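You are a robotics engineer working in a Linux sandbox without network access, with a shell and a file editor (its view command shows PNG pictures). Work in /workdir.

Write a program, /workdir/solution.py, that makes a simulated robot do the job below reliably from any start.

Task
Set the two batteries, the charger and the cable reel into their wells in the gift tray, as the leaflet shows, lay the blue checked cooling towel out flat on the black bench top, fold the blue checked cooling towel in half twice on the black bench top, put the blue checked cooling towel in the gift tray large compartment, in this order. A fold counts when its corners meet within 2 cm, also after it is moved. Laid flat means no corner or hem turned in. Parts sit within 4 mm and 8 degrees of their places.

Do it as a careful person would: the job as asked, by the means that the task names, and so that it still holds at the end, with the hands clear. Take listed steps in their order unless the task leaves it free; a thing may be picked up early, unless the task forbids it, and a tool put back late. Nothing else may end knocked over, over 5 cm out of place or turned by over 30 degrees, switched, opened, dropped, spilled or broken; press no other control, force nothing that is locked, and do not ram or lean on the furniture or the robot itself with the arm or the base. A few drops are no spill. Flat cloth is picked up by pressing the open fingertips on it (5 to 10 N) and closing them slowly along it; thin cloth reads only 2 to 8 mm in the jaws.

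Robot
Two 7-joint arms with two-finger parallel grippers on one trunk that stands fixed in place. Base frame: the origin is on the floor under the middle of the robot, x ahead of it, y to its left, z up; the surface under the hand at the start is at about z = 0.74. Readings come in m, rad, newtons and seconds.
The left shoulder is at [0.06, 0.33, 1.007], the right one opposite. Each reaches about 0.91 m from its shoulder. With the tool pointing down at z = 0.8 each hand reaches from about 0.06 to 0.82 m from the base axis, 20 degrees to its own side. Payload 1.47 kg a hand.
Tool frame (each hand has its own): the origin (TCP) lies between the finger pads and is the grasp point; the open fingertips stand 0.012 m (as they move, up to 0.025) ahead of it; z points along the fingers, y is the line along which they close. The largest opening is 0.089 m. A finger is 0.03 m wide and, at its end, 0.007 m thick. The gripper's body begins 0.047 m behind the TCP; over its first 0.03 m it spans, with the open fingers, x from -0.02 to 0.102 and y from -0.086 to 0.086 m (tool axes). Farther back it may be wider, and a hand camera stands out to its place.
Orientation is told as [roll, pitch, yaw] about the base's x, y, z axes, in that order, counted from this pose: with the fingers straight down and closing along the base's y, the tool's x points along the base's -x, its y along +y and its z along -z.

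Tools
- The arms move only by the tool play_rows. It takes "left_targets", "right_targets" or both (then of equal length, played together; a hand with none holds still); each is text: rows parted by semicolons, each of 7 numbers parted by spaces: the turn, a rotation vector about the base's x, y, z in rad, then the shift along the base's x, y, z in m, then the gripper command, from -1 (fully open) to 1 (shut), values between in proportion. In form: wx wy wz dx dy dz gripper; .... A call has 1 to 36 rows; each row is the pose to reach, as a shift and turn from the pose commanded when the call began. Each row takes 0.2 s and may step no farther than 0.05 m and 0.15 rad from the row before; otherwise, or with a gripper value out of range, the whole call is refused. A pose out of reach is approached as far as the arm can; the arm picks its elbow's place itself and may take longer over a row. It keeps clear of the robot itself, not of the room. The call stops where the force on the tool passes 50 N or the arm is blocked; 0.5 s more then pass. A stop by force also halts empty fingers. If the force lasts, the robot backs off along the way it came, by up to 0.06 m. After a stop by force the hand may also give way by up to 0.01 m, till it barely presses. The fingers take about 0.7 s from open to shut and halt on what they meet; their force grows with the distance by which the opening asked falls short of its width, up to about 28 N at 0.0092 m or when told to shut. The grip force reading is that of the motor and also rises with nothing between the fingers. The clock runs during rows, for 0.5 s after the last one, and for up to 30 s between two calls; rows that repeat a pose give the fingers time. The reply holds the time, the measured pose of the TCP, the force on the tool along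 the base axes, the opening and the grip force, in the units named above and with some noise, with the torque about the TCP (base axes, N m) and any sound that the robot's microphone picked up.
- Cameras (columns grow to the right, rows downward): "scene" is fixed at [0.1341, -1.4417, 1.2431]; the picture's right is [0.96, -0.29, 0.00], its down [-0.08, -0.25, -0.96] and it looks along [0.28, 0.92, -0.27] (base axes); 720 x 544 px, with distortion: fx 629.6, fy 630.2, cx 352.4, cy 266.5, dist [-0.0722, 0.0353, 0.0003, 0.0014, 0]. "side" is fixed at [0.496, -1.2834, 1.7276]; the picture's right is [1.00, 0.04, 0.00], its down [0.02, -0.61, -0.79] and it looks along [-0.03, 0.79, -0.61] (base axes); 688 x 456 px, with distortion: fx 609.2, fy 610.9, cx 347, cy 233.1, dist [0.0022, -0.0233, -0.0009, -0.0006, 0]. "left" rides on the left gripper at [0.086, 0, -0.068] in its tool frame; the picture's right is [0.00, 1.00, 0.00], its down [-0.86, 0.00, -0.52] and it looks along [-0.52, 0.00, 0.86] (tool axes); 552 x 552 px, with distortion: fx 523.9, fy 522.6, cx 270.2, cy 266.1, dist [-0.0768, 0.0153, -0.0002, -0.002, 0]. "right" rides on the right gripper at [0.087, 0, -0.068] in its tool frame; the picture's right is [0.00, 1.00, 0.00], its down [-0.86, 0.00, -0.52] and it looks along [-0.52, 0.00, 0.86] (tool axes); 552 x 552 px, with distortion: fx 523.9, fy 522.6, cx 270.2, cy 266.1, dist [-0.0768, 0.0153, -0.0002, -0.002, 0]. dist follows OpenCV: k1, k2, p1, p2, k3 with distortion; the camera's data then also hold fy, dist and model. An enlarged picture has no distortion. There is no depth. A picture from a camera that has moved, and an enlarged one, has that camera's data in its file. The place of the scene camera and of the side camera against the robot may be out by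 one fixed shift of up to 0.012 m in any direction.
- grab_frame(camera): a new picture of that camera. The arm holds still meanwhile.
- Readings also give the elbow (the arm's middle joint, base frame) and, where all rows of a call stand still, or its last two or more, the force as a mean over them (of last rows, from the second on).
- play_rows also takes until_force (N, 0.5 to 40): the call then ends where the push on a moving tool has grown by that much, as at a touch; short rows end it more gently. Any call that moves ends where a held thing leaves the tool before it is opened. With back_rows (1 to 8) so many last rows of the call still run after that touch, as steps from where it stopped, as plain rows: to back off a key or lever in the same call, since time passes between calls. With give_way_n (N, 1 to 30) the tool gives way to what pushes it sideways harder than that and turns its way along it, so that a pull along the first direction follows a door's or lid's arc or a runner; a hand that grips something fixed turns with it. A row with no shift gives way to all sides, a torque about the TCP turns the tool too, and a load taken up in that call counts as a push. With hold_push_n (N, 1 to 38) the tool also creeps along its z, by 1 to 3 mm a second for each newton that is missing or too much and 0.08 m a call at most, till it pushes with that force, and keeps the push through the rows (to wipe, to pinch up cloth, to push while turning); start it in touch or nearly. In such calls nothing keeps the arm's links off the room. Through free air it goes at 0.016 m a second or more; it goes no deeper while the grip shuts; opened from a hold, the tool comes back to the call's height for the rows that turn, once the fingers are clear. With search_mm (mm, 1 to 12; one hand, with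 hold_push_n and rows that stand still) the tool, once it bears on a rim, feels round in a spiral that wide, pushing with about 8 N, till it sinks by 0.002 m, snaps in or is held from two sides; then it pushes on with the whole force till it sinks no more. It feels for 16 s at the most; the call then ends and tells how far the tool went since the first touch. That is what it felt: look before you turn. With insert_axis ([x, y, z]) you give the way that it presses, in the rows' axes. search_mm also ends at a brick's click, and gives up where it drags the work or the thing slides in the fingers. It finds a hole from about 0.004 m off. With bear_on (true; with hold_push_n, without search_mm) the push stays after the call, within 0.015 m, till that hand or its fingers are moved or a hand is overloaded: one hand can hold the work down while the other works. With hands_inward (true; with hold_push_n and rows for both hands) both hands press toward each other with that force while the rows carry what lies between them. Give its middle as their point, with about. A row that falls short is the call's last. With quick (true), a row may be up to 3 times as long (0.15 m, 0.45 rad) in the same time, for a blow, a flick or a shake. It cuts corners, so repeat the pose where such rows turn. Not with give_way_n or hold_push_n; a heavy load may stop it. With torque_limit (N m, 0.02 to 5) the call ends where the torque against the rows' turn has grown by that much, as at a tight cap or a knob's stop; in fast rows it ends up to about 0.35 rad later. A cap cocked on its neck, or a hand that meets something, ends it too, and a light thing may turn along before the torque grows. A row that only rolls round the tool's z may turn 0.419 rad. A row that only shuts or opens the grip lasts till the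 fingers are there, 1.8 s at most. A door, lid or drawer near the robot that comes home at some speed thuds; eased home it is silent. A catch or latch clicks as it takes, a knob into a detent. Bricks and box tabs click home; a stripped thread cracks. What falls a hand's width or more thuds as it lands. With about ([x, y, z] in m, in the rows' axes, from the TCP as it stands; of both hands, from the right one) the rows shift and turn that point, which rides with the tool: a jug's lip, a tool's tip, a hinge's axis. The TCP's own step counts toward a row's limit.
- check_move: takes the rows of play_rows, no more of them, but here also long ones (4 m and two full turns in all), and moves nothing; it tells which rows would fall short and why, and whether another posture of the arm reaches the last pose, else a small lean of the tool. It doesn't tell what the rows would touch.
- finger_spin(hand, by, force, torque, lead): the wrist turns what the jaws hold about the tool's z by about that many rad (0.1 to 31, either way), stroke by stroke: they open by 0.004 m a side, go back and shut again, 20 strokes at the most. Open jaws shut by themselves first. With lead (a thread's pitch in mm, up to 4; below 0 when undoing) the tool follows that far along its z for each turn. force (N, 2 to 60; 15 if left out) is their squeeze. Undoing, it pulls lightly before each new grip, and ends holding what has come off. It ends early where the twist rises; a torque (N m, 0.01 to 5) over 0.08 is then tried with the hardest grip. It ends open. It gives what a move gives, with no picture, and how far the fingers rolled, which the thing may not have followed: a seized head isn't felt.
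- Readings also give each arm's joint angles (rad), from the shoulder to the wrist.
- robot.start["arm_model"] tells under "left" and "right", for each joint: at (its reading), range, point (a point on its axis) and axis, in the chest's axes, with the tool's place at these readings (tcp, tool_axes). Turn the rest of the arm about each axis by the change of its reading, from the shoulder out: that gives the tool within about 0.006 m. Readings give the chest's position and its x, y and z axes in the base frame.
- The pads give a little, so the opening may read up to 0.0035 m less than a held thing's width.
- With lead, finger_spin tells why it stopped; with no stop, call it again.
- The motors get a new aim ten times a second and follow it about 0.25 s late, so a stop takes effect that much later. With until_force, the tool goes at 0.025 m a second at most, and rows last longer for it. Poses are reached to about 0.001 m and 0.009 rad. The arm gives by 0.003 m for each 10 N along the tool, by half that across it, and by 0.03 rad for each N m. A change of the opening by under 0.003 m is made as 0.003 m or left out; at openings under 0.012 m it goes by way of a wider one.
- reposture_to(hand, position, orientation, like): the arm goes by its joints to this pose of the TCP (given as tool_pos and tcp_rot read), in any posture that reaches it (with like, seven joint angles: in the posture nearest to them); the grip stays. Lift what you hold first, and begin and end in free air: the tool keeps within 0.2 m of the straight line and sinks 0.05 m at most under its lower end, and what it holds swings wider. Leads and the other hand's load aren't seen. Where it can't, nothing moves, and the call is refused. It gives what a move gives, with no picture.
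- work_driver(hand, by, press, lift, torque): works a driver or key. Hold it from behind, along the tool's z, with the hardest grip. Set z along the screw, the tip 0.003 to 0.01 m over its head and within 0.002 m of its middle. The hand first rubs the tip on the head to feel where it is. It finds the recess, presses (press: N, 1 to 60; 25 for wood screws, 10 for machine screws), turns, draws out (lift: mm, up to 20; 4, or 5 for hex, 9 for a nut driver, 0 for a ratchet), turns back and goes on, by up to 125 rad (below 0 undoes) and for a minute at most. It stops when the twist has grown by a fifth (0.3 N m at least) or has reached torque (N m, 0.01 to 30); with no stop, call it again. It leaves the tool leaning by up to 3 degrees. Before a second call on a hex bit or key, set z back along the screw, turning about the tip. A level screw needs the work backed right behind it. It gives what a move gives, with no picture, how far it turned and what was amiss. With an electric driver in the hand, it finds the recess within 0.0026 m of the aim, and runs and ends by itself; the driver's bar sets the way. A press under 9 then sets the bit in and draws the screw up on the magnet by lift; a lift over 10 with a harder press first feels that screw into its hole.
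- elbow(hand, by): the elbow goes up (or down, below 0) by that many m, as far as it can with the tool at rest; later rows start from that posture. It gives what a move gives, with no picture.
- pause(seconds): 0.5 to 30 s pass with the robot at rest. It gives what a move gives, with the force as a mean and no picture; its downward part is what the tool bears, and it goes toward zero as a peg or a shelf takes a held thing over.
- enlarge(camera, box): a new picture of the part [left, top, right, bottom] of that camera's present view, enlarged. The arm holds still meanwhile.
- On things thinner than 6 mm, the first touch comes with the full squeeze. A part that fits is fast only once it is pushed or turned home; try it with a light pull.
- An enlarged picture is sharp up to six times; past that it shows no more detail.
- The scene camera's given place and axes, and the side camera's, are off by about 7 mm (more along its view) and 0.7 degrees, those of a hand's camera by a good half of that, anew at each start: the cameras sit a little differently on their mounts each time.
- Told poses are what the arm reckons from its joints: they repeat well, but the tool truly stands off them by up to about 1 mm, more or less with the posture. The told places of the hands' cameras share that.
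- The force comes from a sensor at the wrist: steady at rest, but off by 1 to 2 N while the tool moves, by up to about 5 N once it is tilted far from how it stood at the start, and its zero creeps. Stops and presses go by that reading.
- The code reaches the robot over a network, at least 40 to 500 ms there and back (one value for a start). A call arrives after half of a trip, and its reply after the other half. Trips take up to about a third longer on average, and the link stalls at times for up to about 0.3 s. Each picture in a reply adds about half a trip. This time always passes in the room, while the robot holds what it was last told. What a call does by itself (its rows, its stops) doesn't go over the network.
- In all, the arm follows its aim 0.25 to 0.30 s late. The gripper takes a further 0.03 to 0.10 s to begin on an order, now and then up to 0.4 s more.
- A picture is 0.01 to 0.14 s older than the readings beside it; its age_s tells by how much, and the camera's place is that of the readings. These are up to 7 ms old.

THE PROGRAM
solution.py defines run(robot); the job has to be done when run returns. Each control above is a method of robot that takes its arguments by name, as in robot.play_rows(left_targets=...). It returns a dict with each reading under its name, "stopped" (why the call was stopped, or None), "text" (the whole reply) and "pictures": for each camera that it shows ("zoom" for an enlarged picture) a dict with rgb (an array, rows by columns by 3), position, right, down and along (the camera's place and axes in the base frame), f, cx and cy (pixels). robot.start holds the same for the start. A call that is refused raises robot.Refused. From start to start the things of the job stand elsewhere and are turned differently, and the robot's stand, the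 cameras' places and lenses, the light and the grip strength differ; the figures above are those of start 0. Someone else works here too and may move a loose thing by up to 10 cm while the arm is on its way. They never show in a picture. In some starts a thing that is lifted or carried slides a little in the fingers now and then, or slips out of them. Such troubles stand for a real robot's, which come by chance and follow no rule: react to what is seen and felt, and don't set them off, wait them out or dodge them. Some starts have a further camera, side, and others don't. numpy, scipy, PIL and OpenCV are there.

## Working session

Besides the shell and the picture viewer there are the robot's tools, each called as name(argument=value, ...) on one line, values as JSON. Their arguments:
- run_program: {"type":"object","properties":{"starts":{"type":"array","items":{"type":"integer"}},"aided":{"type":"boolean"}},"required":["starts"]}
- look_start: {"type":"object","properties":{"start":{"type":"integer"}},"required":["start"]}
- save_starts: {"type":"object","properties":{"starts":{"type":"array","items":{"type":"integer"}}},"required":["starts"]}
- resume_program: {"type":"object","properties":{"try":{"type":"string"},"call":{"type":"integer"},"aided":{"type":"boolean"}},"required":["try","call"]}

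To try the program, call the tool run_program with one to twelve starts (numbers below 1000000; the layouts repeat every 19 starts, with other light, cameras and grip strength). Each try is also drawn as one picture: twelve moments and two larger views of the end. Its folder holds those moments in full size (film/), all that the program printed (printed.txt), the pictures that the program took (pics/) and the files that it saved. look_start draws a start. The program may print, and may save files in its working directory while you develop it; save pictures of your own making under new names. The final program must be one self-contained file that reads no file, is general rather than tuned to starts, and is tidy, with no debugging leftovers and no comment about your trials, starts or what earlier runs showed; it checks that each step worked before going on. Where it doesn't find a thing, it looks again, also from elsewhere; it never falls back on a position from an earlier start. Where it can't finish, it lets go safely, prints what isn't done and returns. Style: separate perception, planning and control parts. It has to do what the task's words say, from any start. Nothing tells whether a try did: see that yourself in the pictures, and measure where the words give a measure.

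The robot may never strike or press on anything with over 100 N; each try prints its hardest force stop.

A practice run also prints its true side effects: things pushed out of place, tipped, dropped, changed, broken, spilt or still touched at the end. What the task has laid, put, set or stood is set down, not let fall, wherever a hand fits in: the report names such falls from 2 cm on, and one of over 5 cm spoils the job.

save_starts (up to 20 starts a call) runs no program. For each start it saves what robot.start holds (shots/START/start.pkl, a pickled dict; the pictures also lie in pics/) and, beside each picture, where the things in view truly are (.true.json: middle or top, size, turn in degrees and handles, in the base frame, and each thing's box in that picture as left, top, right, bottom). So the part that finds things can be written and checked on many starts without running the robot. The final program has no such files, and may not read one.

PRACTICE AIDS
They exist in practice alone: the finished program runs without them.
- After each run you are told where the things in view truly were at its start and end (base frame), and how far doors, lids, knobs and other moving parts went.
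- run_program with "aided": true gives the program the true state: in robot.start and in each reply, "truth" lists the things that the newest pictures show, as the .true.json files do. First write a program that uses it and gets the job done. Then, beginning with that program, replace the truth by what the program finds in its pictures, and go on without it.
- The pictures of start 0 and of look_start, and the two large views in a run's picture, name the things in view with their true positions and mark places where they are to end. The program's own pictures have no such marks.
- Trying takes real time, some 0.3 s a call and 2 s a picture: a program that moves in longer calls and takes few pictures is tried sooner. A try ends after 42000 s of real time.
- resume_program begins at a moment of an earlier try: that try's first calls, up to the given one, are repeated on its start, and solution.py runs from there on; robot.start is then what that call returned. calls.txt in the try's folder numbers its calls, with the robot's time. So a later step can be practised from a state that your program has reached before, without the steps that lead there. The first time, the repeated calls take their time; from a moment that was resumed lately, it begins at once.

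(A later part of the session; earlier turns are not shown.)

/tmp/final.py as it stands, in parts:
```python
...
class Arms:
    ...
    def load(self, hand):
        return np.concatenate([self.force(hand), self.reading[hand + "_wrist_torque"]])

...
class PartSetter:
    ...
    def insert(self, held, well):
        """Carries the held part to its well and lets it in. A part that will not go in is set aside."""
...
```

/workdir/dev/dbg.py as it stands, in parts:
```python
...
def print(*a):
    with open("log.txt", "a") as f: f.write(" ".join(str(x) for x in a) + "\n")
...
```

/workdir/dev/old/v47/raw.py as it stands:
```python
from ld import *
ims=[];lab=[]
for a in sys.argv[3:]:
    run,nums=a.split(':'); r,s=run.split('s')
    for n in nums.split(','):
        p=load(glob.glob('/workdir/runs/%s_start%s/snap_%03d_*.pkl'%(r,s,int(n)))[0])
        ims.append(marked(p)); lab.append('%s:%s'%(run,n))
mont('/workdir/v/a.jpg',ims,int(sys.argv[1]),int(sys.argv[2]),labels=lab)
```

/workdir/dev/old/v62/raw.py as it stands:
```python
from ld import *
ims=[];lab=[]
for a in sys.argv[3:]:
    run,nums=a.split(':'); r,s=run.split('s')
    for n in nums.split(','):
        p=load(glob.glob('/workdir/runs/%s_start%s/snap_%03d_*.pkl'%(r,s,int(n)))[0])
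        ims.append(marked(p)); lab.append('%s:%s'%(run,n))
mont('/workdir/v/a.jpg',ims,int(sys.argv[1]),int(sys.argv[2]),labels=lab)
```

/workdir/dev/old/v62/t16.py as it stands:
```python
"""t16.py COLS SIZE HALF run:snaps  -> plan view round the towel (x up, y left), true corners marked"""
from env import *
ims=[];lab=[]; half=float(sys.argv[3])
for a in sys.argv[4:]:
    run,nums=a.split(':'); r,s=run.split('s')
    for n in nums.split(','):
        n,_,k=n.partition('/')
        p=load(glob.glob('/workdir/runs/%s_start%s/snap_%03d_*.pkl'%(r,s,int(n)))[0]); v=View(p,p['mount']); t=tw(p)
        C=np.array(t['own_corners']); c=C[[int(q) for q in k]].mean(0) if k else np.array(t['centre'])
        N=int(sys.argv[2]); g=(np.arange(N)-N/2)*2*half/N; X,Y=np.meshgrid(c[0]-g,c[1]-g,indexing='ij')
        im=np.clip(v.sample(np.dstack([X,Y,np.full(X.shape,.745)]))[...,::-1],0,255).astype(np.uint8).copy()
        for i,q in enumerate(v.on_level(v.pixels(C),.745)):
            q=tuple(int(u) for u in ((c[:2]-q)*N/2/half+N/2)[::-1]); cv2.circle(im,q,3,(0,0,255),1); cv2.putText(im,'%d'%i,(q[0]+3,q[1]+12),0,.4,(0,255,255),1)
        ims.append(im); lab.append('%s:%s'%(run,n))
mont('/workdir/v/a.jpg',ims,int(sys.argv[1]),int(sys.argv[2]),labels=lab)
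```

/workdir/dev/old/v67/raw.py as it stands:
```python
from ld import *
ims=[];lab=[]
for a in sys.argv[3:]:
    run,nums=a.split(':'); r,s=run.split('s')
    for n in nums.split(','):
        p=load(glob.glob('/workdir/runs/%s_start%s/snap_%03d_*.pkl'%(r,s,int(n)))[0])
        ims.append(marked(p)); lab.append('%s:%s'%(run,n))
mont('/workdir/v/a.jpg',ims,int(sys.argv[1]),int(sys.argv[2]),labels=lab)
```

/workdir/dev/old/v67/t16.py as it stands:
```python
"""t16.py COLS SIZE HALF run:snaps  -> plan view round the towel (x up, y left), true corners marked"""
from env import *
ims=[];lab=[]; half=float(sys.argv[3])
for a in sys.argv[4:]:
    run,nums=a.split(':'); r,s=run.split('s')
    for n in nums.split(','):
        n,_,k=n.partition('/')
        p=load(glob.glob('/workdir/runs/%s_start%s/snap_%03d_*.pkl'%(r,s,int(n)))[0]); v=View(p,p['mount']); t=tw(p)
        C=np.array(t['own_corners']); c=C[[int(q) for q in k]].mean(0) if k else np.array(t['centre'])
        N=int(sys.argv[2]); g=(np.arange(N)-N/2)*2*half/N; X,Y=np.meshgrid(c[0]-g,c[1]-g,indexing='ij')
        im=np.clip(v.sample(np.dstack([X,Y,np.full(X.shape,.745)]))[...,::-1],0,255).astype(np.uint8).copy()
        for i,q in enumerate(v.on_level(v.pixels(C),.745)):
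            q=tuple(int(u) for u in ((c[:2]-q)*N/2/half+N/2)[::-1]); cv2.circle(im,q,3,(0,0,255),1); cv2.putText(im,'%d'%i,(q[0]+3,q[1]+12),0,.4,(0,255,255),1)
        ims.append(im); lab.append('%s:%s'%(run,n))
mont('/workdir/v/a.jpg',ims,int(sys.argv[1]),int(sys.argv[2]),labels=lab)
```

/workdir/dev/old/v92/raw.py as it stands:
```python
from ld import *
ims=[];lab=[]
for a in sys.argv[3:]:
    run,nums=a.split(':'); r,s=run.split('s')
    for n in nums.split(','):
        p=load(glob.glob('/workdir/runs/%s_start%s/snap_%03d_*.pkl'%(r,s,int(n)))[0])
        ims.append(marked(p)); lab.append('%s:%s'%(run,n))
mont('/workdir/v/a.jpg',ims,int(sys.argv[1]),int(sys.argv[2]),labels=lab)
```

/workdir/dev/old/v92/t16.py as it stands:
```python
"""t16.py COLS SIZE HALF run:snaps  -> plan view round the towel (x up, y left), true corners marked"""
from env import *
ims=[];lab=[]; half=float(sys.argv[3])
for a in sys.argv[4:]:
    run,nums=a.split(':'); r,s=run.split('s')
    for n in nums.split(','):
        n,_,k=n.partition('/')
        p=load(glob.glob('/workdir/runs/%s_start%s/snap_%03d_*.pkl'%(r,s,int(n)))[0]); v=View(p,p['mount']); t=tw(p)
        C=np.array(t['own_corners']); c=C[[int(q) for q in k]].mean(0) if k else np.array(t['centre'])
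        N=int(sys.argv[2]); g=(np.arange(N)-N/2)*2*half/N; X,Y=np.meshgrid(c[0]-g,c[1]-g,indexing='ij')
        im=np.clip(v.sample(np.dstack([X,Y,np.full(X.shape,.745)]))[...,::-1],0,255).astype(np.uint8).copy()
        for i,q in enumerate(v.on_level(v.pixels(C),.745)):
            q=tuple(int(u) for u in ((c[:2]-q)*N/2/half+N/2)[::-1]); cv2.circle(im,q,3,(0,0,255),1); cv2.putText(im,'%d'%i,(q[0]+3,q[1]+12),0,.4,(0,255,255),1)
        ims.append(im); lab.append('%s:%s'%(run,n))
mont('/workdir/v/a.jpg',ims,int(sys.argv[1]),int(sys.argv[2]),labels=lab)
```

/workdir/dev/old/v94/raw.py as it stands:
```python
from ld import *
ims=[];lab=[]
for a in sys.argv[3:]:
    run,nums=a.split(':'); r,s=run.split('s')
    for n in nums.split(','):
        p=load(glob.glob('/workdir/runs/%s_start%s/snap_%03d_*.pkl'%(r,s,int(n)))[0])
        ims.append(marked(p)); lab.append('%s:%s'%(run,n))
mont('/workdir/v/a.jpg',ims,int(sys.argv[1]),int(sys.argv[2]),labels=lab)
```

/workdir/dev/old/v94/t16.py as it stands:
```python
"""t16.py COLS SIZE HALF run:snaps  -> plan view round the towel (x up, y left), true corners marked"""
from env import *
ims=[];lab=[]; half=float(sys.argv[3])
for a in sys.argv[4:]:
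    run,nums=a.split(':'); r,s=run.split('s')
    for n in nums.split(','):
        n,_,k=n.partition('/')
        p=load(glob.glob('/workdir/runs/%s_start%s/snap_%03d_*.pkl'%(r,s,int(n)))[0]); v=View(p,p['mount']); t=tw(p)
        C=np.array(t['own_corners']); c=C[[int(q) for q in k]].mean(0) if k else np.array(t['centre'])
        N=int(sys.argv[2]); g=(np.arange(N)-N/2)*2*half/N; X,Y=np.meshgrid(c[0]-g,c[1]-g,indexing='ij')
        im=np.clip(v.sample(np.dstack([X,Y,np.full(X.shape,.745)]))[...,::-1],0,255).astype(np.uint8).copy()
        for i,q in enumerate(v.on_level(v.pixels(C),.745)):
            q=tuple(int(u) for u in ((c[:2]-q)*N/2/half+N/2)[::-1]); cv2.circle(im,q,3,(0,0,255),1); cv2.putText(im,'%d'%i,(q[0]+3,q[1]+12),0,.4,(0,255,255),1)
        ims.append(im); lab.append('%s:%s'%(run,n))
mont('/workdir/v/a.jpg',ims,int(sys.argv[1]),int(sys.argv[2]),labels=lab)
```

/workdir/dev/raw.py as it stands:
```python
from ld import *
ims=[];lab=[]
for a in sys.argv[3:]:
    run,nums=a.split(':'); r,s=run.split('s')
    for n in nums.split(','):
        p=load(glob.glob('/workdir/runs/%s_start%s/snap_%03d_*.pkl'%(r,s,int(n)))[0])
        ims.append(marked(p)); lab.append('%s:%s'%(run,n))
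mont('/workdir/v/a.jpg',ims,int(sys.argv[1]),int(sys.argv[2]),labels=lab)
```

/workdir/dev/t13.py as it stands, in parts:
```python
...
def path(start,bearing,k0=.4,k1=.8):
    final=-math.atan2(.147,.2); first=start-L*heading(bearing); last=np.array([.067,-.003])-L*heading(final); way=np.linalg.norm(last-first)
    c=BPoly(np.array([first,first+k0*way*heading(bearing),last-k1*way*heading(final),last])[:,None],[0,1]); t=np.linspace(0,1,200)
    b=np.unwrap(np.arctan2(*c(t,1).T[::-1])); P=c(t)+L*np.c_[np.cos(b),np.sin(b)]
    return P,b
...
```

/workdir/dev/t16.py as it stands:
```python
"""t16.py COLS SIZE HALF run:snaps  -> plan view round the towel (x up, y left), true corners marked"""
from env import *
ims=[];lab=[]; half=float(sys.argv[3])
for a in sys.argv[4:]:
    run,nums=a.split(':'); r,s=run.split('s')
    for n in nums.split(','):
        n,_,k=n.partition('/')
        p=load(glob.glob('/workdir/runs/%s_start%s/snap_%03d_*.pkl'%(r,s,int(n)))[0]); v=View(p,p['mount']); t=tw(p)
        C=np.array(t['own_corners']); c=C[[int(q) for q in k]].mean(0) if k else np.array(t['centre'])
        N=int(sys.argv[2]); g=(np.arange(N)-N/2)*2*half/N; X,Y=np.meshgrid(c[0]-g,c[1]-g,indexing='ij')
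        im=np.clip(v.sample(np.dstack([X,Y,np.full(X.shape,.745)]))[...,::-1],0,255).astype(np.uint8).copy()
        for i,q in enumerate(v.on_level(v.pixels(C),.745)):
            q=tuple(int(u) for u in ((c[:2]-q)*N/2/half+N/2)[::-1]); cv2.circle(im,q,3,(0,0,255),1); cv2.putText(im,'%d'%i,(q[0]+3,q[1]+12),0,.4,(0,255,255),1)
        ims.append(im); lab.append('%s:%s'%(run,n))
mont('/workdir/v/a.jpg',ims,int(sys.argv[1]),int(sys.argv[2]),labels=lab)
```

```bash
cd /workdir/dev; cat > t36.py <<'E'
"""t36.py GLOB: openings round each tow, from record.pkl"""
import pickle,glob,re,sys
import numpy as np
def rec(d):
    f=open(d+'record.pkl','rb'); L=[]
    while True:
        try: L.append(pickle.load(f))
        except EOFError: return L
if __name__=='__main__':
  for d in sorted(glob.glob('/workdir/runs/%s/'%sys.argv[1])):
    L=rec(d)[1:]; seen=-99
    for i,(n,k,r) in enumerate(L):
        if n=='play_rows' and 'right_targets' in k and 'left_targets' not in k and r and k['right_targets'].count(';')>15 and all(float(x.split()[-1])==1 for x in k['right_targets'].split(';')) and i>seen+5 and L[i-1][2] and L[i-1][2].get('right_tool_pos',[0,0,1])[2]<.8 and L[i-1][2]['right_opening']<.012:
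            seen=i
            o=[L[j][2]['right_opening']*1000 for j in range(i-4,i+2) if L[j][2] and 'right_opening' in L[j][2]]
            print(d[-4:-1],i+1,k['right_targets'].count(';')+1,np.round(o,1),'dt %.1f'%(r['clock']-L[i-1][2]['clock']),'grip',r['right_grip_force'],'gaps',np.round(np.diff([L[j][2]['clock'] for j in range(i-5,i)]),2))
E
python3 t36.py '097_*'
```

```text
100 500 36 [12.3 12.3  4.4  4.   3.6  3.6] dt 7.9 grip 28.2 gaps [1.9 0.9 1.4 1.3]
100 544 36 [2.5 2.5 2.5 2.5 2.5 2.5] dt 7.9 grip 13.7 gaps [0.9 2.3 0.9 1.5]
100 1369 36 [11.2 10.8  4.   3.6  4.   3.6] dt 7.9 grip 28.1 gaps [1.9 0.9 1.5 1. ]
101 464 36 [11.6 11.6  2.8  2.4  2.4  2.4] dt 8.0 grip 24.9 gaps [2.  1.  1.4 1.3]
101 486 36 [4.8 4.8 4.8 4.8 4.8 4.8] dt 8.2 grip 15.9 gaps [1.1 2.4 1.1 1.6]
101 1468 36 [14.  14.   7.2  2.4  2.4  2.4] dt 8.9 grip 24.7 gaps [2.8 1.  5.8 2.5]
t91 413 36 [12.7 12.7  6.5  4.1  3.6  3.6] dt 8.0 grip 27.7 gaps [2.5 1.  5.9 1.7]
t91 436 36 [2.4 2.4 2.4 2.4 2.4 2.4] dt 8.1 grip 20.2 gaps [1.  2.6 1.  1.6]
t91 778 36 [14.4 13.9  6.5  4.1  3.6  3.6] dt 8.0 grip 27.9 gaps [2.5 1.1 5.8 1.7]
t92 802 36 [11.9 11.9  3.6  3.6  3.2  3.2] dt 8.1 grip 27.9 gaps [2.  1.  1.9 1.2]
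t92 838 36 [2.5 2.5 2.5 2.5 2.5 2.5] dt 8.1 grip 14.6 gaps [1.  2.4 1.  1.6]
t92 1295 36 [11.9 11.9  3.2  2.9  2.9  2.9] dt 8.0 grip 27.8 gaps [2.  1.  1.7 1.2]
t93 722 36 [14.  13.6  6.   3.7  3.7  3.7] dt 8.0 grip 20.6 gaps [2.  1.1 5.8 1.7]
t94 608 36 [14.  14.   3.9  3.6  3.6  3.6] dt 7.9 grip 28.3 gaps [1.9 0.8 1.5 1.2]
t94 640 36 [2.1 2.1 2.1 2.1 2.1 2.1] dt 8.7 grip 28.1 gaps [0.9 2.2 0.9 1.4]
t95 396 36 [13.6 13.6  4.1  2.4  2.4  2.4] dt 7.9 grip 5.1 gaps [1.9 0.9 5.7 1. ]
t95 422 36 [2.4 2.4 2.4 2.4 2.4 2.4] dt 8.1 grip 11.0 gaps [0.9 2.3 0.9 1.5]
t95 767 36 [13.2 13.2  6.9  4.1  3.6  3.6] dt 7.9 grip 5.7 gaps [1.9 0.8 5.7 1.1]
t95 799 36 [2.4 2.4 2.4 2.4 2.4 2.4] dt 7.9 grip 14.8 gaps [0.8 2.3 0.9 1.5]
t95 1271 36 [14.8 14.4  7.1  5.6  4.8  3.2] dt 8.1 grip 3.1 gaps [2.5 0.9 5.6 1.1]
t96 996 36 [14.4 14.4  5.2  3.6  3.2  3.2] dt 8.1 grip 27.9 gaps [2.6 1.1 1.5 1.8]
t97 581 36 [12.8 12.8  4.   3.6  3.2  3.2] dt 8.0 grip 27.9 gaps [2.  0.8 1.6 1.1]
t97 604 36 [2.3 2.3 2.3 2.3 2.3 2.3] dt 7.9 grip 11.9 gaps [0.9 2.2 0.8 1.4]
t97 1441 36 [12.4 12.8  2.7  2.1  2.1  2.1] dt 7.8 grip 27.8 gaps [1.8 0.9 1.6 1.2]
t97 1464 36 [4.8 4.8 4.8 4.8 4.8 4.8] dt 8.6 grip 21.3 gaps [0.8 2.5 0.8 1.4]
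t99 771 36 [14.  14.   6.8  4.   3.6  3.6] dt 8.0 grip 21.7 gaps [2.  1.  1.4 1.8]
```

```bash
cd /workdir/runs; awk '/== fold_length/{f=1} f{print} /fold_twice/{if(f)exit}' 097_start102/log.txt | cut -c1-200 | grep -v -E "touch|press|slid"; echo; awk '/== fold_length/{n++} n>=2{print}' 097_start94/log.txt | grep -E "^survey 1(2[89]|6[56]|8[5-9]|90)|^align" | cut -c1-200; cd ../dev; python3 t16.py 3 500 .24 097s102:50,51,52 097s94:128,185,186
```

```text
== fold_lengthwise call 254
hover left 48 [0.566 0.403] [ 0.209 -3.42 ] 5.140 1.084
hover right 49 [0.569 0.01 ] [0. 0.] 0.000 1.387
pinched 1.900
pinched 4.000
survey 50 call 286 0.491 ([144. 391. 148. 396.] 14 (16 1 0 8)) 01:0,-12,-8 z9 23:-6,-8,-1 z1
align ([6 5] 1.477 show [-5  0]) ([-8  5] 1.417 show [-11   3])
STOP stopped in row 17 (left hand): the arm was blocked; the commanded pose is now the measured one 507.100 [0.312 0.377 0.764] [0.296 0.019 0.757]
survey 51 call 300 0.499 ([151. 388. 144. 395.] 8 (11 0 0 2)) 01:13,-13,0 z0 23:2,-4,1 z2
align ([3 0] 1.452 show [1 0]) ([-6  0] 1.353 show [-18  -3])
survey 52 call 313 0.509 ([153. 367. 152. 429.] 34 (10 0 0 29)) 01:46,14,0 z0 23:-35,-27,-1 z1
< fold_twice snap 53 t 546 real 1533 False

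survey 128 call 960 0.482 ([135. 396. 149. 392.] 11 (1 5 3 3)) 01:-17,-14,4 z6 23:3,0,2 z3
align ([3 0] 1.460 show [3 0]) ([12 -3] 1.164 show [ 9 -3])
survey 129 call 974 0.484 ([134. 395. 150. 398.] 9 (5 4 2 5)) 01:-27,-4,1 z3 23:5,-1,2 z3
align ([3 0] 1.467 show [ 4 -3]) ([3 3] 1.169 show [ 2 -1])
survey 165 call 1364 0.497 ([148. 397. 143. 393.] 3 (3 2 1 6)) 23:0,-5,-1 z5 01:-11,-3,9 z17
align ([3 0] 1.410 show [1 0]) ([6 0] 1.442 show [ 2 -3])
survey 166 call 1378 0.498 ([148. 399. 141. 397.] 3 (2 2 0 4)) 23:1,-5,-1 z4 01:-18,3,9 z14
align ([ 6 -4] 1.369 show [1 0]) ([3 0] 1.430 show [ 3 -2])
align ([ 37 -54] 1.343 show [ 9 -5]) ([52 -1] 1.070 show [ 3 29])
survey 185 call 1605 0.482 ([131. 392. 152. 395.] 7 (7 0 2 5)) 01:-7,-1,-3 z3 23:-5,-3,-2 z4
align ([3 0] 1.468 show [-2  2]) ([24  9] 1.075 show [18 -2])
survey 186 call 1619 0.486 ([137. 392. 150. 390.] 3 (4 1 1 6)) 01:-22,-2,-2 z2 23:-4,-3,-1 z3
align ([ 3 -1] 1.460 show [0 0]) ([ 8 -3] 1.077 show [ 8 -3])
survey 187 call 1632 0.495 ([141. 391. 148. 400.] 3 (12 0 0 6)) 01:-30,6,0 z0 23:-4,-3,-1 z3
align ([ 3 -1] 1.464 show [-1  1]) ([3 6] 1.161 show [ 1 -2])
survey 188 call 1645 0.492 ([140. 391. 149. 398.] 3 (10 0 1 7)) 01:-28,7,0 z0 23:-5,-7,-2 z3
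align ([5 5] 1.462 show [-5  1]) ([6 7] 1.141 show [ 4 -1])
survey 189 call 1659 0.491 ([140. 389. 149. 398.] 4 (9 0 1 6)) 01:-28,5,0 z0 23:-2,-6,-1 z4
align ([3 4] 1.467 show [-4  1]) ([7 4] 1.380 show [ 5 -2])
survey 190 call 1672 0.498 ([142. 391. 149. 401.] 4 (11 0 1 7)) 01:-31,7,0 z0 23:-2,-7,-2 z4
```

View /workdir/v/a.jpg

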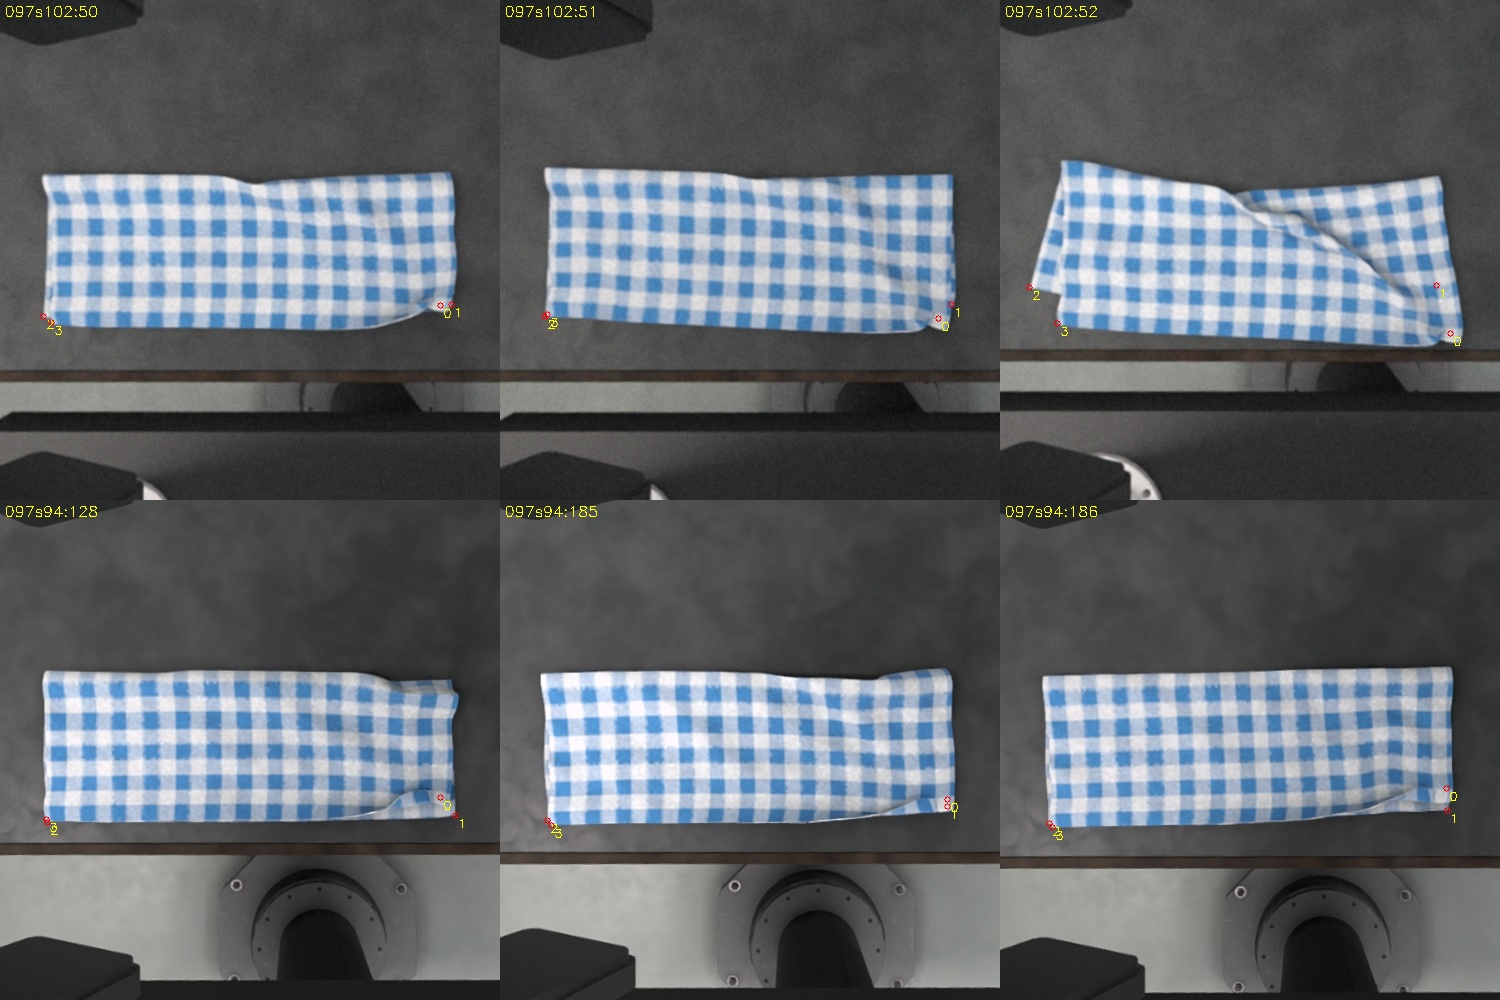

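```bash
cd /workdir/runs; for s in 98 100 94 99; do echo "## $s"; awk '/== fold_across/{n++} n==1{print} /^survey/{if(n==1)exit}' 097_start$s/log.txt | cut -c1-170; done; echo "## 97 lap2"; awk '/== fold_across/{n++} n==2{print} /^survey/{if(n==2)exit}' 097_start97/log.txt | cut -c1-170; echo; for d in 096_start* 097_start*; do echo "$d $(awk '/== fold_across/{n++} n==1{print} /^survey/{if(n==1)exit}' $d/log.txt | grep -E 'touch|pinched|lifted [0-9]' | awk '/touch/{t=$2" z"$3" l"$5} /pinched/{printf "[%s p%s", t,$2} /^lifted/{printf " L%s]",$2}')"; done
```

```text
## 98
== fold_across call 272
hover left 46 [0.358 0.421] [0. 0.] 0.000 0.000
  touch 2.000 1.388 9.010 -2.963
pinched 3.200
lifted 3.200
left behind 46
  touch 2.300 1.386 9.450 6.367
pinched 11.900
lifted 11.900
survey 48 call 300 0.309 ([133. 203. 190. 261.] 59 (0 2 4 25)) 01:6,-6,1 z5 23:52,-168,16 z15
## 100
== fold_across call 400
hover left 65 [0.355 0.429] [0. 0.] 0.000 0.000
  touch 2.000 0.888 10.160 7.330
pinched 3.200
lifted 2.500
left behind 65
  touch 2.300 1.086 9.550 2.337
pinched 3.600
lifted 3.600
left behind 66
  touch 2.600 1.288 7.960 -3.597
pinched 3.600
lifted 3.600
survey 68 call 437 0.258 ([148. 193. 152. 204.] 6 (7 0 2 0)) -2,26,21 6,-8,11 -4,-4,11 -1,-14,0 SPREAD 44
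## 94
== fold_across call 502
hover left 87 [0.409 0.315] [0. 0.] 0.000 0.000
  touch 2.000 0.784 8.710 -10.976
pinched 3.100
lifted 3.100
left behind 87
  touch 2.300 1.291 7.860 -1.029
pinched 4.700
lifted 4.400
survey 89 call 530 0.266 ([155. 200. 152. 203.] 9 (8 0 0 2)) -3,-9,0 -2,-4,6 6,-3,12 -2,16,18 SPREAD 31
## 99
== fold_across call 262
hover left 46 [0.358 0.429] [0. 0.] 0.000 0.000
  touch 2.000 1.089 9.030 0.086
pinched 5.600
lifted 3.200
left behind 46
  touch 2.300 0.992 8.590 7.348
pinched 4.800
lifted 4.400
survey 48 call 290 0.264 ([152. 201. 152. 201.] 3 (3 5 2 0)) -12,-3,5 -2,-6,7 9,11,8 5,-2,13 SPREAD 25
## 97 lap2
== fold_across call 801
hover left 93 [0.463 0.333] [0. 0.] 0.000 0.000
  touch 2.000 1.088 8.020 -16.141
pinched 2.700
lifted 2.700
left behind 93
  touch 2.300 1.386 7.200 -13.355
pinched 4.000
lifted 4.000
left behind 94
  touch 2.600 1.190 7.680 -19.992
pinched 11.100
lifted 10.700
left behind 95
  touch 2.900 1.391 7.670 -12.534
pinched 12.800
lifted 12.400
left behind 96
survey 97 call 845 0.480 ([148. 392. 149. 364.] 9 (2 1 14 5)) 01:-3,6,9 z9 23:24,-28,-4 z4

096_start79 [2.000 z0.887 l-9.160 p6.700
096_start80 [2.000 z0.986 l-9.458 p2.900
096_start81 [2.000 z1.085 l-6.594 p6.800
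096_start82 [2.000 z0.486 l-1.798 p7.200
096_start83 [2.000 z0.786 l0.901 p5.200
096_start84 [2.000 z0.885 l-7.997 p8.400
096_start85 [2.000 z0.286 l6.498 p2.900
096_start86 
096_start87 [2.000 z1.586 l-4.678 p6.500
096_start88 [2.000 z1.184 l-2.904 p6.000
096_start89 [2.000 z0.488 l9.895 p4.700
096_start90 [2.000 z1.186 l-9.483 p5.600
097_start100 [2.000 z0.888 l7.330 p3.200 L2.500][2.300 z1.086 l2.337 p3.600 L3.600][2.600 z1.288 l-3.597 p3.600 L3.600]
097_start101 [2.000 z0.886 l-10.814 p10.000 L9.600]
097_start102 
097_start91 [2.000 z1.286 l0.463 p9.600 L9.100]
097_start92 [2.000 z1.182 l0.833 p4.000 L4.000]
097_start93 [2.000 z0.788 l6.989 p7.100 L4.400]
097_start94 [2.000 z0.784 l-10.976 p3.100 L3.100][2.300 z1.291 l-1.029 p4.700 L4.400]
097_start95 [2.000 z0.786 l9.522 p4.300 L4.300]
097_start96 [2.000 z1.285 l-3.954 p6.800 L6.800]
097_start97 [2.000 z1.083 l-5.981 p7.600 L4.800]
097_start98 [2.000 z1.388 l-2.963 p3.200 L3.200][2.300 z1.386 l6.367 p11.900 L11.900]
097_start99 [2.000 z1.089 l0.086 p5.600 L3.200][2.300 z0.992 l7.348 p4.800 L4.400]
```

```bash
cd /workdir/dev; python3 raw.py 4 380 097s98:46,47,48 097s100:66,67 097s94:88 097s99:47 097s97:94,95,96 097s91:52 097s93:68
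```

```text
(no output)
```

View /workdir/v/a.jpg

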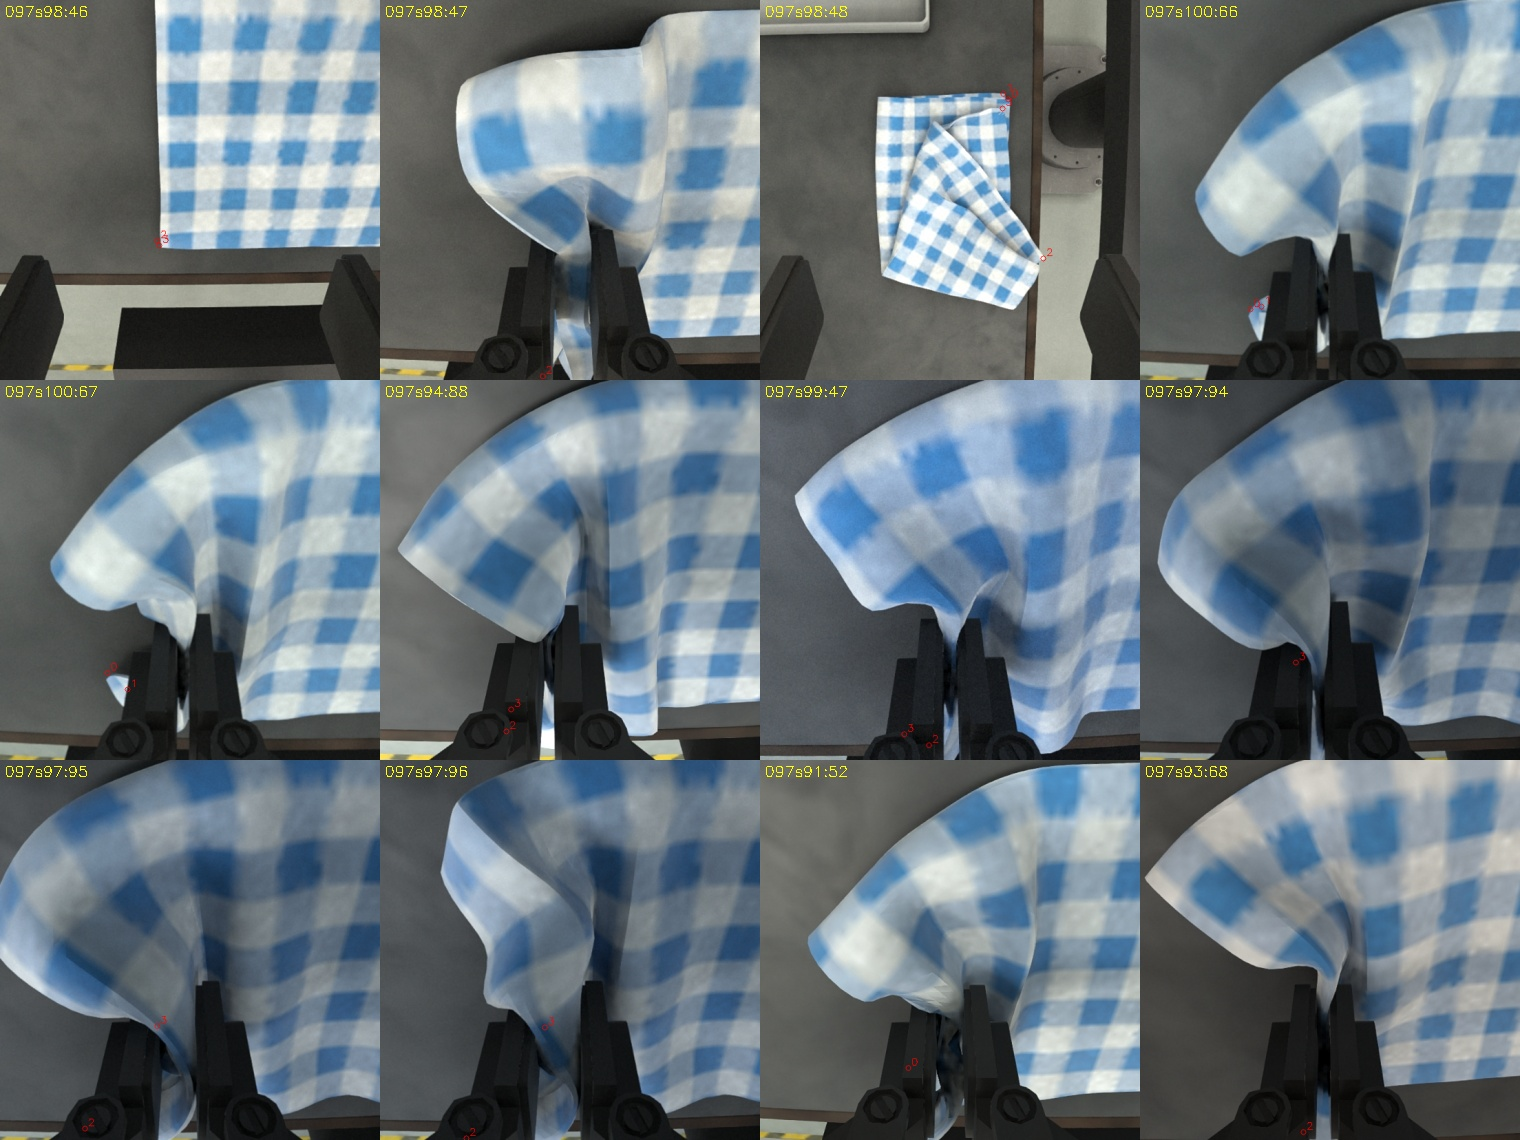

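```bash
cd /workdir/dev; cat > t37.py <<'E'
"""t37.py GLOB: left opening/grip through each fold 2"""
from t36 import *
for d in sorted(glob.glob('/workdir/runs/%s/'%sys.argv[1])):
    L=rec(d)[1:]; log=open(d+'log.txt').read()
    for m in re.finditer(r'== fold_across call (\d+)\n(?:.*\n)*?survey \d+ call (\d+) (.*)',log):
        a,b=int(m[1]),int(m[2]); out=[]
        for j in range(a,b):
            n,k,r=L[j]
            if n=='play_rows' and r and 'left_targets' in k and float(k['left_targets'].split()[-1])==1:
                out.append('%.1f/%.0fN/%.1fs'%(r['left_opening']*1000,r['left_grip_force'],r['clock']-[x[2]['clock'] for x in L[:j] if x[2] and 'clock' in x[2]][-1]))
        print(d[-4:-1],a,*out,'|',m[3][-10:])
E
python3 t37.py '097_*'; python3 - <<'E'
import sys; sys.path.insert(0,'/workdir/dev'); sys.argv=['x']
from t36 import *
L=rec('/workdir/runs/097_start95/')[1:]
for j in range(391,396):
    n,k,r=L[j]; print(j,n,{a:(b if len(str(b))<90 else str(b)[-70:]) for a,b in k.items()},r['clock'],r['right_opening'],r['right_grip_force'],r['stopped'],r['right_force'])
E
sed -n 393,396p /workdir/runs/097_start95/calls.txt | cut -c1-300
```

```text
100 400 3.2/28N/1.5s 2.5/28N/0.8s 3.6/10N/5.7s 3.6/10N/0.8s 3.6/28N/1.7s 3.6/28N/1.6s 3.6/28N/5.5s |  SPREAD 44
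100 918 8.7/26N/1.1s 8.0/24N/1.1s 3.6/11N/4.6s |  SPREAD 37
100 1279 7.2/15N/1.6s 7.2/14N/1.0s 6.8/14N/4.6s |  SPREAD 31
101 382 10.0/23N/1.2s 9.6/22N/1.2s 9.2/22N/5.1s |  SPREAD 71
101 1386 6.8/16N/1.2s 6.4/15N/1.2s 6.0/15N/5.0s |  SPREAD 27
t91 331 9.6/26N/1.2s 9.1/25N/1.0s 9.1/24N/4.7s |  SPREAD 27
t91 696 10.1/26N/1.9s 10.1/26N/1.0s 10.1/26N/4.8s |  SPREAD 18
t92 425 4.0/28N/1.6s 4.0/28N/1.0s 4.0/29N/4.9s |  SPREAD 61
t92 720 6.5/11N/5.8s 6.1/11N/1.0s 5.0/29N/4.9s |  SPREAD 21
t92 1213 4.3/28N/2.1s 4.0/28N/0.9s 4.0/28N/5.0s |  SPREAD 32
t93 412 7.1/13N/1.2s 4.4/6N/1.0s 4.4/7N/4.8s |  SPREAD 26
t93 638 6.9/11N/5.9s 5.3/21N/1.5s 5.3/21N/4.8s |  SPREAD 40
t94 502 3.1/28N/1.7s 3.1/28N/0.8s 4.7/6N/5.7s 4.4/5N/0.9s 4.4/5N/4.6s |  SPREAD 31
t94 974 7.3/16N/1.1s 6.5/13N/0.8s 6.0/13N/4.7s |  SPREAD 64
t95 322 4.3/9N/5.6s 4.3/9N/0.9s 4.1/9N/4.7s |  SPREAD 23
t95 684 7.1/15N/5.7s 4.8/8N/0.9s 4.8/8N/4.4s |  SPREAD 28
t95 1198 6.9/19N/1.1s 6.4/18N/0.9s 6.0/18N/4.4s |  SPREAD 16
t96 355 6.8/18N/1.3s 6.8/17N/1.0s 6.5/17N/5.1s |  SPREAD 18
t96 915 7.2/16N/1.3s 5.2/28N/1.6s 4.9/28N/5.1s |  SPREAD 37
t97 500 7.6/16N/1.0s 4.8/24N/1.0s 4.8/28N/4.6s |  SPREAD 13
t97 801 2.7/9N/5.7s 2.7/8N/0.8s 4.0/8N/5.6s 4.0/8N/0.8s 11.1/28N/1.6s 10.7/27N/0.8s 12.8/26N/1.6s 12.4/26N/0.9s | ,-28,-4 z4
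t97 1369 6.3/14N/5.6s 6.3/13N/0.8s 6.1/12N/4.6s |  SPREAD 88
t98 272 3.2/28N/1.4s 3.2/28N/0.9s 11.9/26N/1.3s 11.9/27N/0.8s 12.4/27N/4.7s | 168,16 z15
t99 262 5.6/15N/1.2s 3.2/9N/1.0s 4.8/18N/1.2s 4.4/18N/1.2s 4.4/17N/4.9s |  SPREAD 25
t99 689 6.8/12N/1.2s 4.4/7N/1.3s 4.4/7N/4.9s |  SPREAD 30
391 play_rows {'right_targets': '77 0.49039; -0.11108 0.10595 0.00335 -0.01979 -0.02107 0.00258 0.64015', 'hold_push_n': 9} 732.1 0.0136 2.5 None [3.8, 4.0, 7.7]
392 play_rows {'right_targets': '0.00000 0.00000 0.00000 0.00000 0.00000 0.00200 0.64015'} 733.0 0.0136 1.9 None [4.0, 3.6, 6.2]
393 play_rows {'right_targets': '0.00000 0.00000 0.00000 0.00000 0.00000 0.00000 1.00000'} 738.7 0.0041 8.8 None [-0.3, -1.4, 8.7]
394 play_rows {'right_targets': '52 1.00000; 0.18933 -0.16503 0.00000 -0.00605 -0.00673 0.01704 1.00000'} 739.7 0.0024 5.1 None [0.6, 0.6, 0.2]
395 play_rows {'right_targets': '616 1.00000; 0.02254 0.10094 -2.48794 0.06643 -0.20036 0.00616 1.00000'} 747.6 0.0024 5.1 None [0.5, 0.1, -0.3]
393 733.0 s play_rows
394 738.7 s play_rows
395 739.7 s play_rows
396 747.6 s play_rows
```

```bash
cd /workdir/dev; mkdir -p old/v97; cp a_head.py b_*.py c_cloth.py c_plan.py d_ctl.py e_parts.py e_cloth.py dbg2.py x5.py old/v97/; cat env.py; cat t31.py | head -30; cat sub.py
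```

```text
import sys; sys.path.insert(0,'/workdir/dev')
from ld import *
import os,time
for _f in ('a_head','b_see','b_tray','b_cloth','c_plan','c_cloth'):
    if os.path.exists('/workdir/dev/%s.py'%_f): exec(compile(open('/workdir/dev/%s.py'%_f).read(),_f,'exec'))
np.set_printoptions(precision=4,suppress=True,linewidth=160)
def draw(sh, tw=None, half=None):
    im=np.clip(sh.rgb[...,::-1]*(0.5+0.5*sh.known[...,None]),0,255).astype(np.uint8).copy()
    px=lambda p: tuple(int(round(v)) for v in (np.asarray(p)[:2]-sh.origin)/sh.cell)
    for p,s in zip(sh.outline,sh.sure): cv2.circle(im,px(p),0,(0,255,0) if s else (0,0,255),1)
    if tw:
        for c in tw['own_corners']: cv2.circle(im,px(c),3,(255,0,255),-1)
    for c in sh.corners:
        for d in (heading(angle_of(c.inward)+.785),heading(angle_of(c.inward)-.785)): cv2.line(im,px(c.p),px(c.p+d*.03),(0,160,255),2)
    if sh.shape: cv2.polylines(im,[np.array([px(p) for p in sh.shape.points])],True,(0,0,255),1)
    if len(sh.outline):
        m=(sh.outline.max(0)+sh.outline.min(0))/2; h=int((half or np.ptp(sh.outline,axis=0).max()/2+.03)/sh.cell); cx,cy=px(m)
        im=cv2.copyMakeBorder(im,h,h,h,h,0)[cy:cy+2*h,cx:cx+2*h]
    else: m=sh.origin+340*sh.cell; h=340
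    im=cv2.resize(im.transpose(1,0,2)[::-1,::-1],(400,400),interpolation=cv2.INTER_AREA).copy()
    for c in sh.corners:
        q=200-(c.p-m)[::-1]/sh.cell/h*200; cv2.putText(im,'%.2f b%.0f'%(c.score,c.blunt*1000),(int(np.clip(q[0]-30,0,320)),int(np.clip(q[1]-8,30,390))),0,.45,(0,255,255),1)
    if sh.shape: cv2.putText(im,'%s r%.0f b%s'%((sh.shape.sides*1000).round().astype(int),sh.shape.ragged*1000,[round(c.blunt*1000) for c in sh.shape.corners]),(4,394),0,.45,(255,255,255),1)
    return im
def note(*a): print(*a)
def true_tray(p):
    t=[t for t in p['truth'] or [] if t['name']=='gift tray']
    return t and Tray(np.array(t[0]['centre'][:2]),math.radians(t[0]['turn']+90) if 'turn' in t[0] else 0.)
"""HALF stage: measured showing vs truth (lower - top along [into cloth x, into cloth y])"""
from t18 import sheet_of
from env import *
import re
mm = lambda v: (np.asarray(v) * 1000).round().astype(int)
rows=[]
for d in sorted(sum((glob.glob('/workdir/runs/%s/'%g) for g in sys.argv[1:]),[])):
    L=open(d+'log.txt').read().split('\n'); last=None; on=False
    for l in L:
        m=re.match(r'survey (\d+)',l)
        if l.startswith('== fold_length'):
            if last is None: continue
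            sh,p=sheet_of(glob.glob(d+'snap_%03d_*.pkl'%last)[0],CLOTH_Z)
            if not sh.shape or not sh.shape.is_like(FLAT,.016): on=False; continue
            ph=sh.corner_phases(); C=np.array(tw(p)['own_corners']); o=np.argsort(C[:,0]); n=sorted(o[:2],key=lambda k:C[k,1]); f=sorted(o[2:],key=lambda k:C[k,1]); order=[n[0],f[0],f[1],n[1]]; on=True; continue
        if l.startswith(('== fold_across','== lap')): on=False
        if not m: continue
        last=int(m[1])
        if not on: continue
        s,p=sheet_of(glob.glob(d+'snap_%03d_*.pkl'%last)[0],BENCH_Z+.003)
        if not s.shape or not s.shape.is_like(HALF,.035): continue
        C=np.array(tw(p)['own_corners'])[order]
        nr,_,_,nl=s.shape.corners; right,_,left,_=s.shape.sides-.145
        out=[]
        for (top,outer),lo,up,e,w in ((s.stack_at(nl,ph[2][::-1],1,2,left),3,2,1,left),(s.stack_at(nr,ph[1][::-1],0,2,right),0,1,0,right)):
            E=outer.edges[[e,1-e]]
            show=E@(outer.p-top.p); true=E@(C[lo,:2]-C[up,:2])
            out.append('show %4d%4d true %4d%4d z%3d%3d w%3d sc%.1f'%(*mm(show),*mm(true),*mm(C[[lo,up],2]-.741),mm(w),top.score)); rows.append((*show,*true,w,top.score,C[up,2]-.741,lo))
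        print(d.split('/')[-2][:3],d.split('start')[-1][:-1],last,' | '.join(out))
pickle.dump(np.array(rows),open('/tmp/rows.pkl','wb'))
def sub(f,a,b,n=1):
    s=open(f).read(); assert s.count(a)>=1,(f,a); open(f,'w').write(s.replace(a,b) if n==0 else s.replace(a,b,n))
def between(f,a,b,new):
    s=open(f).read(); i=s.index(a); j=s.index(b,i) if b else len(s); open(f,'w').write(s[:i]+new+s[j:])
```

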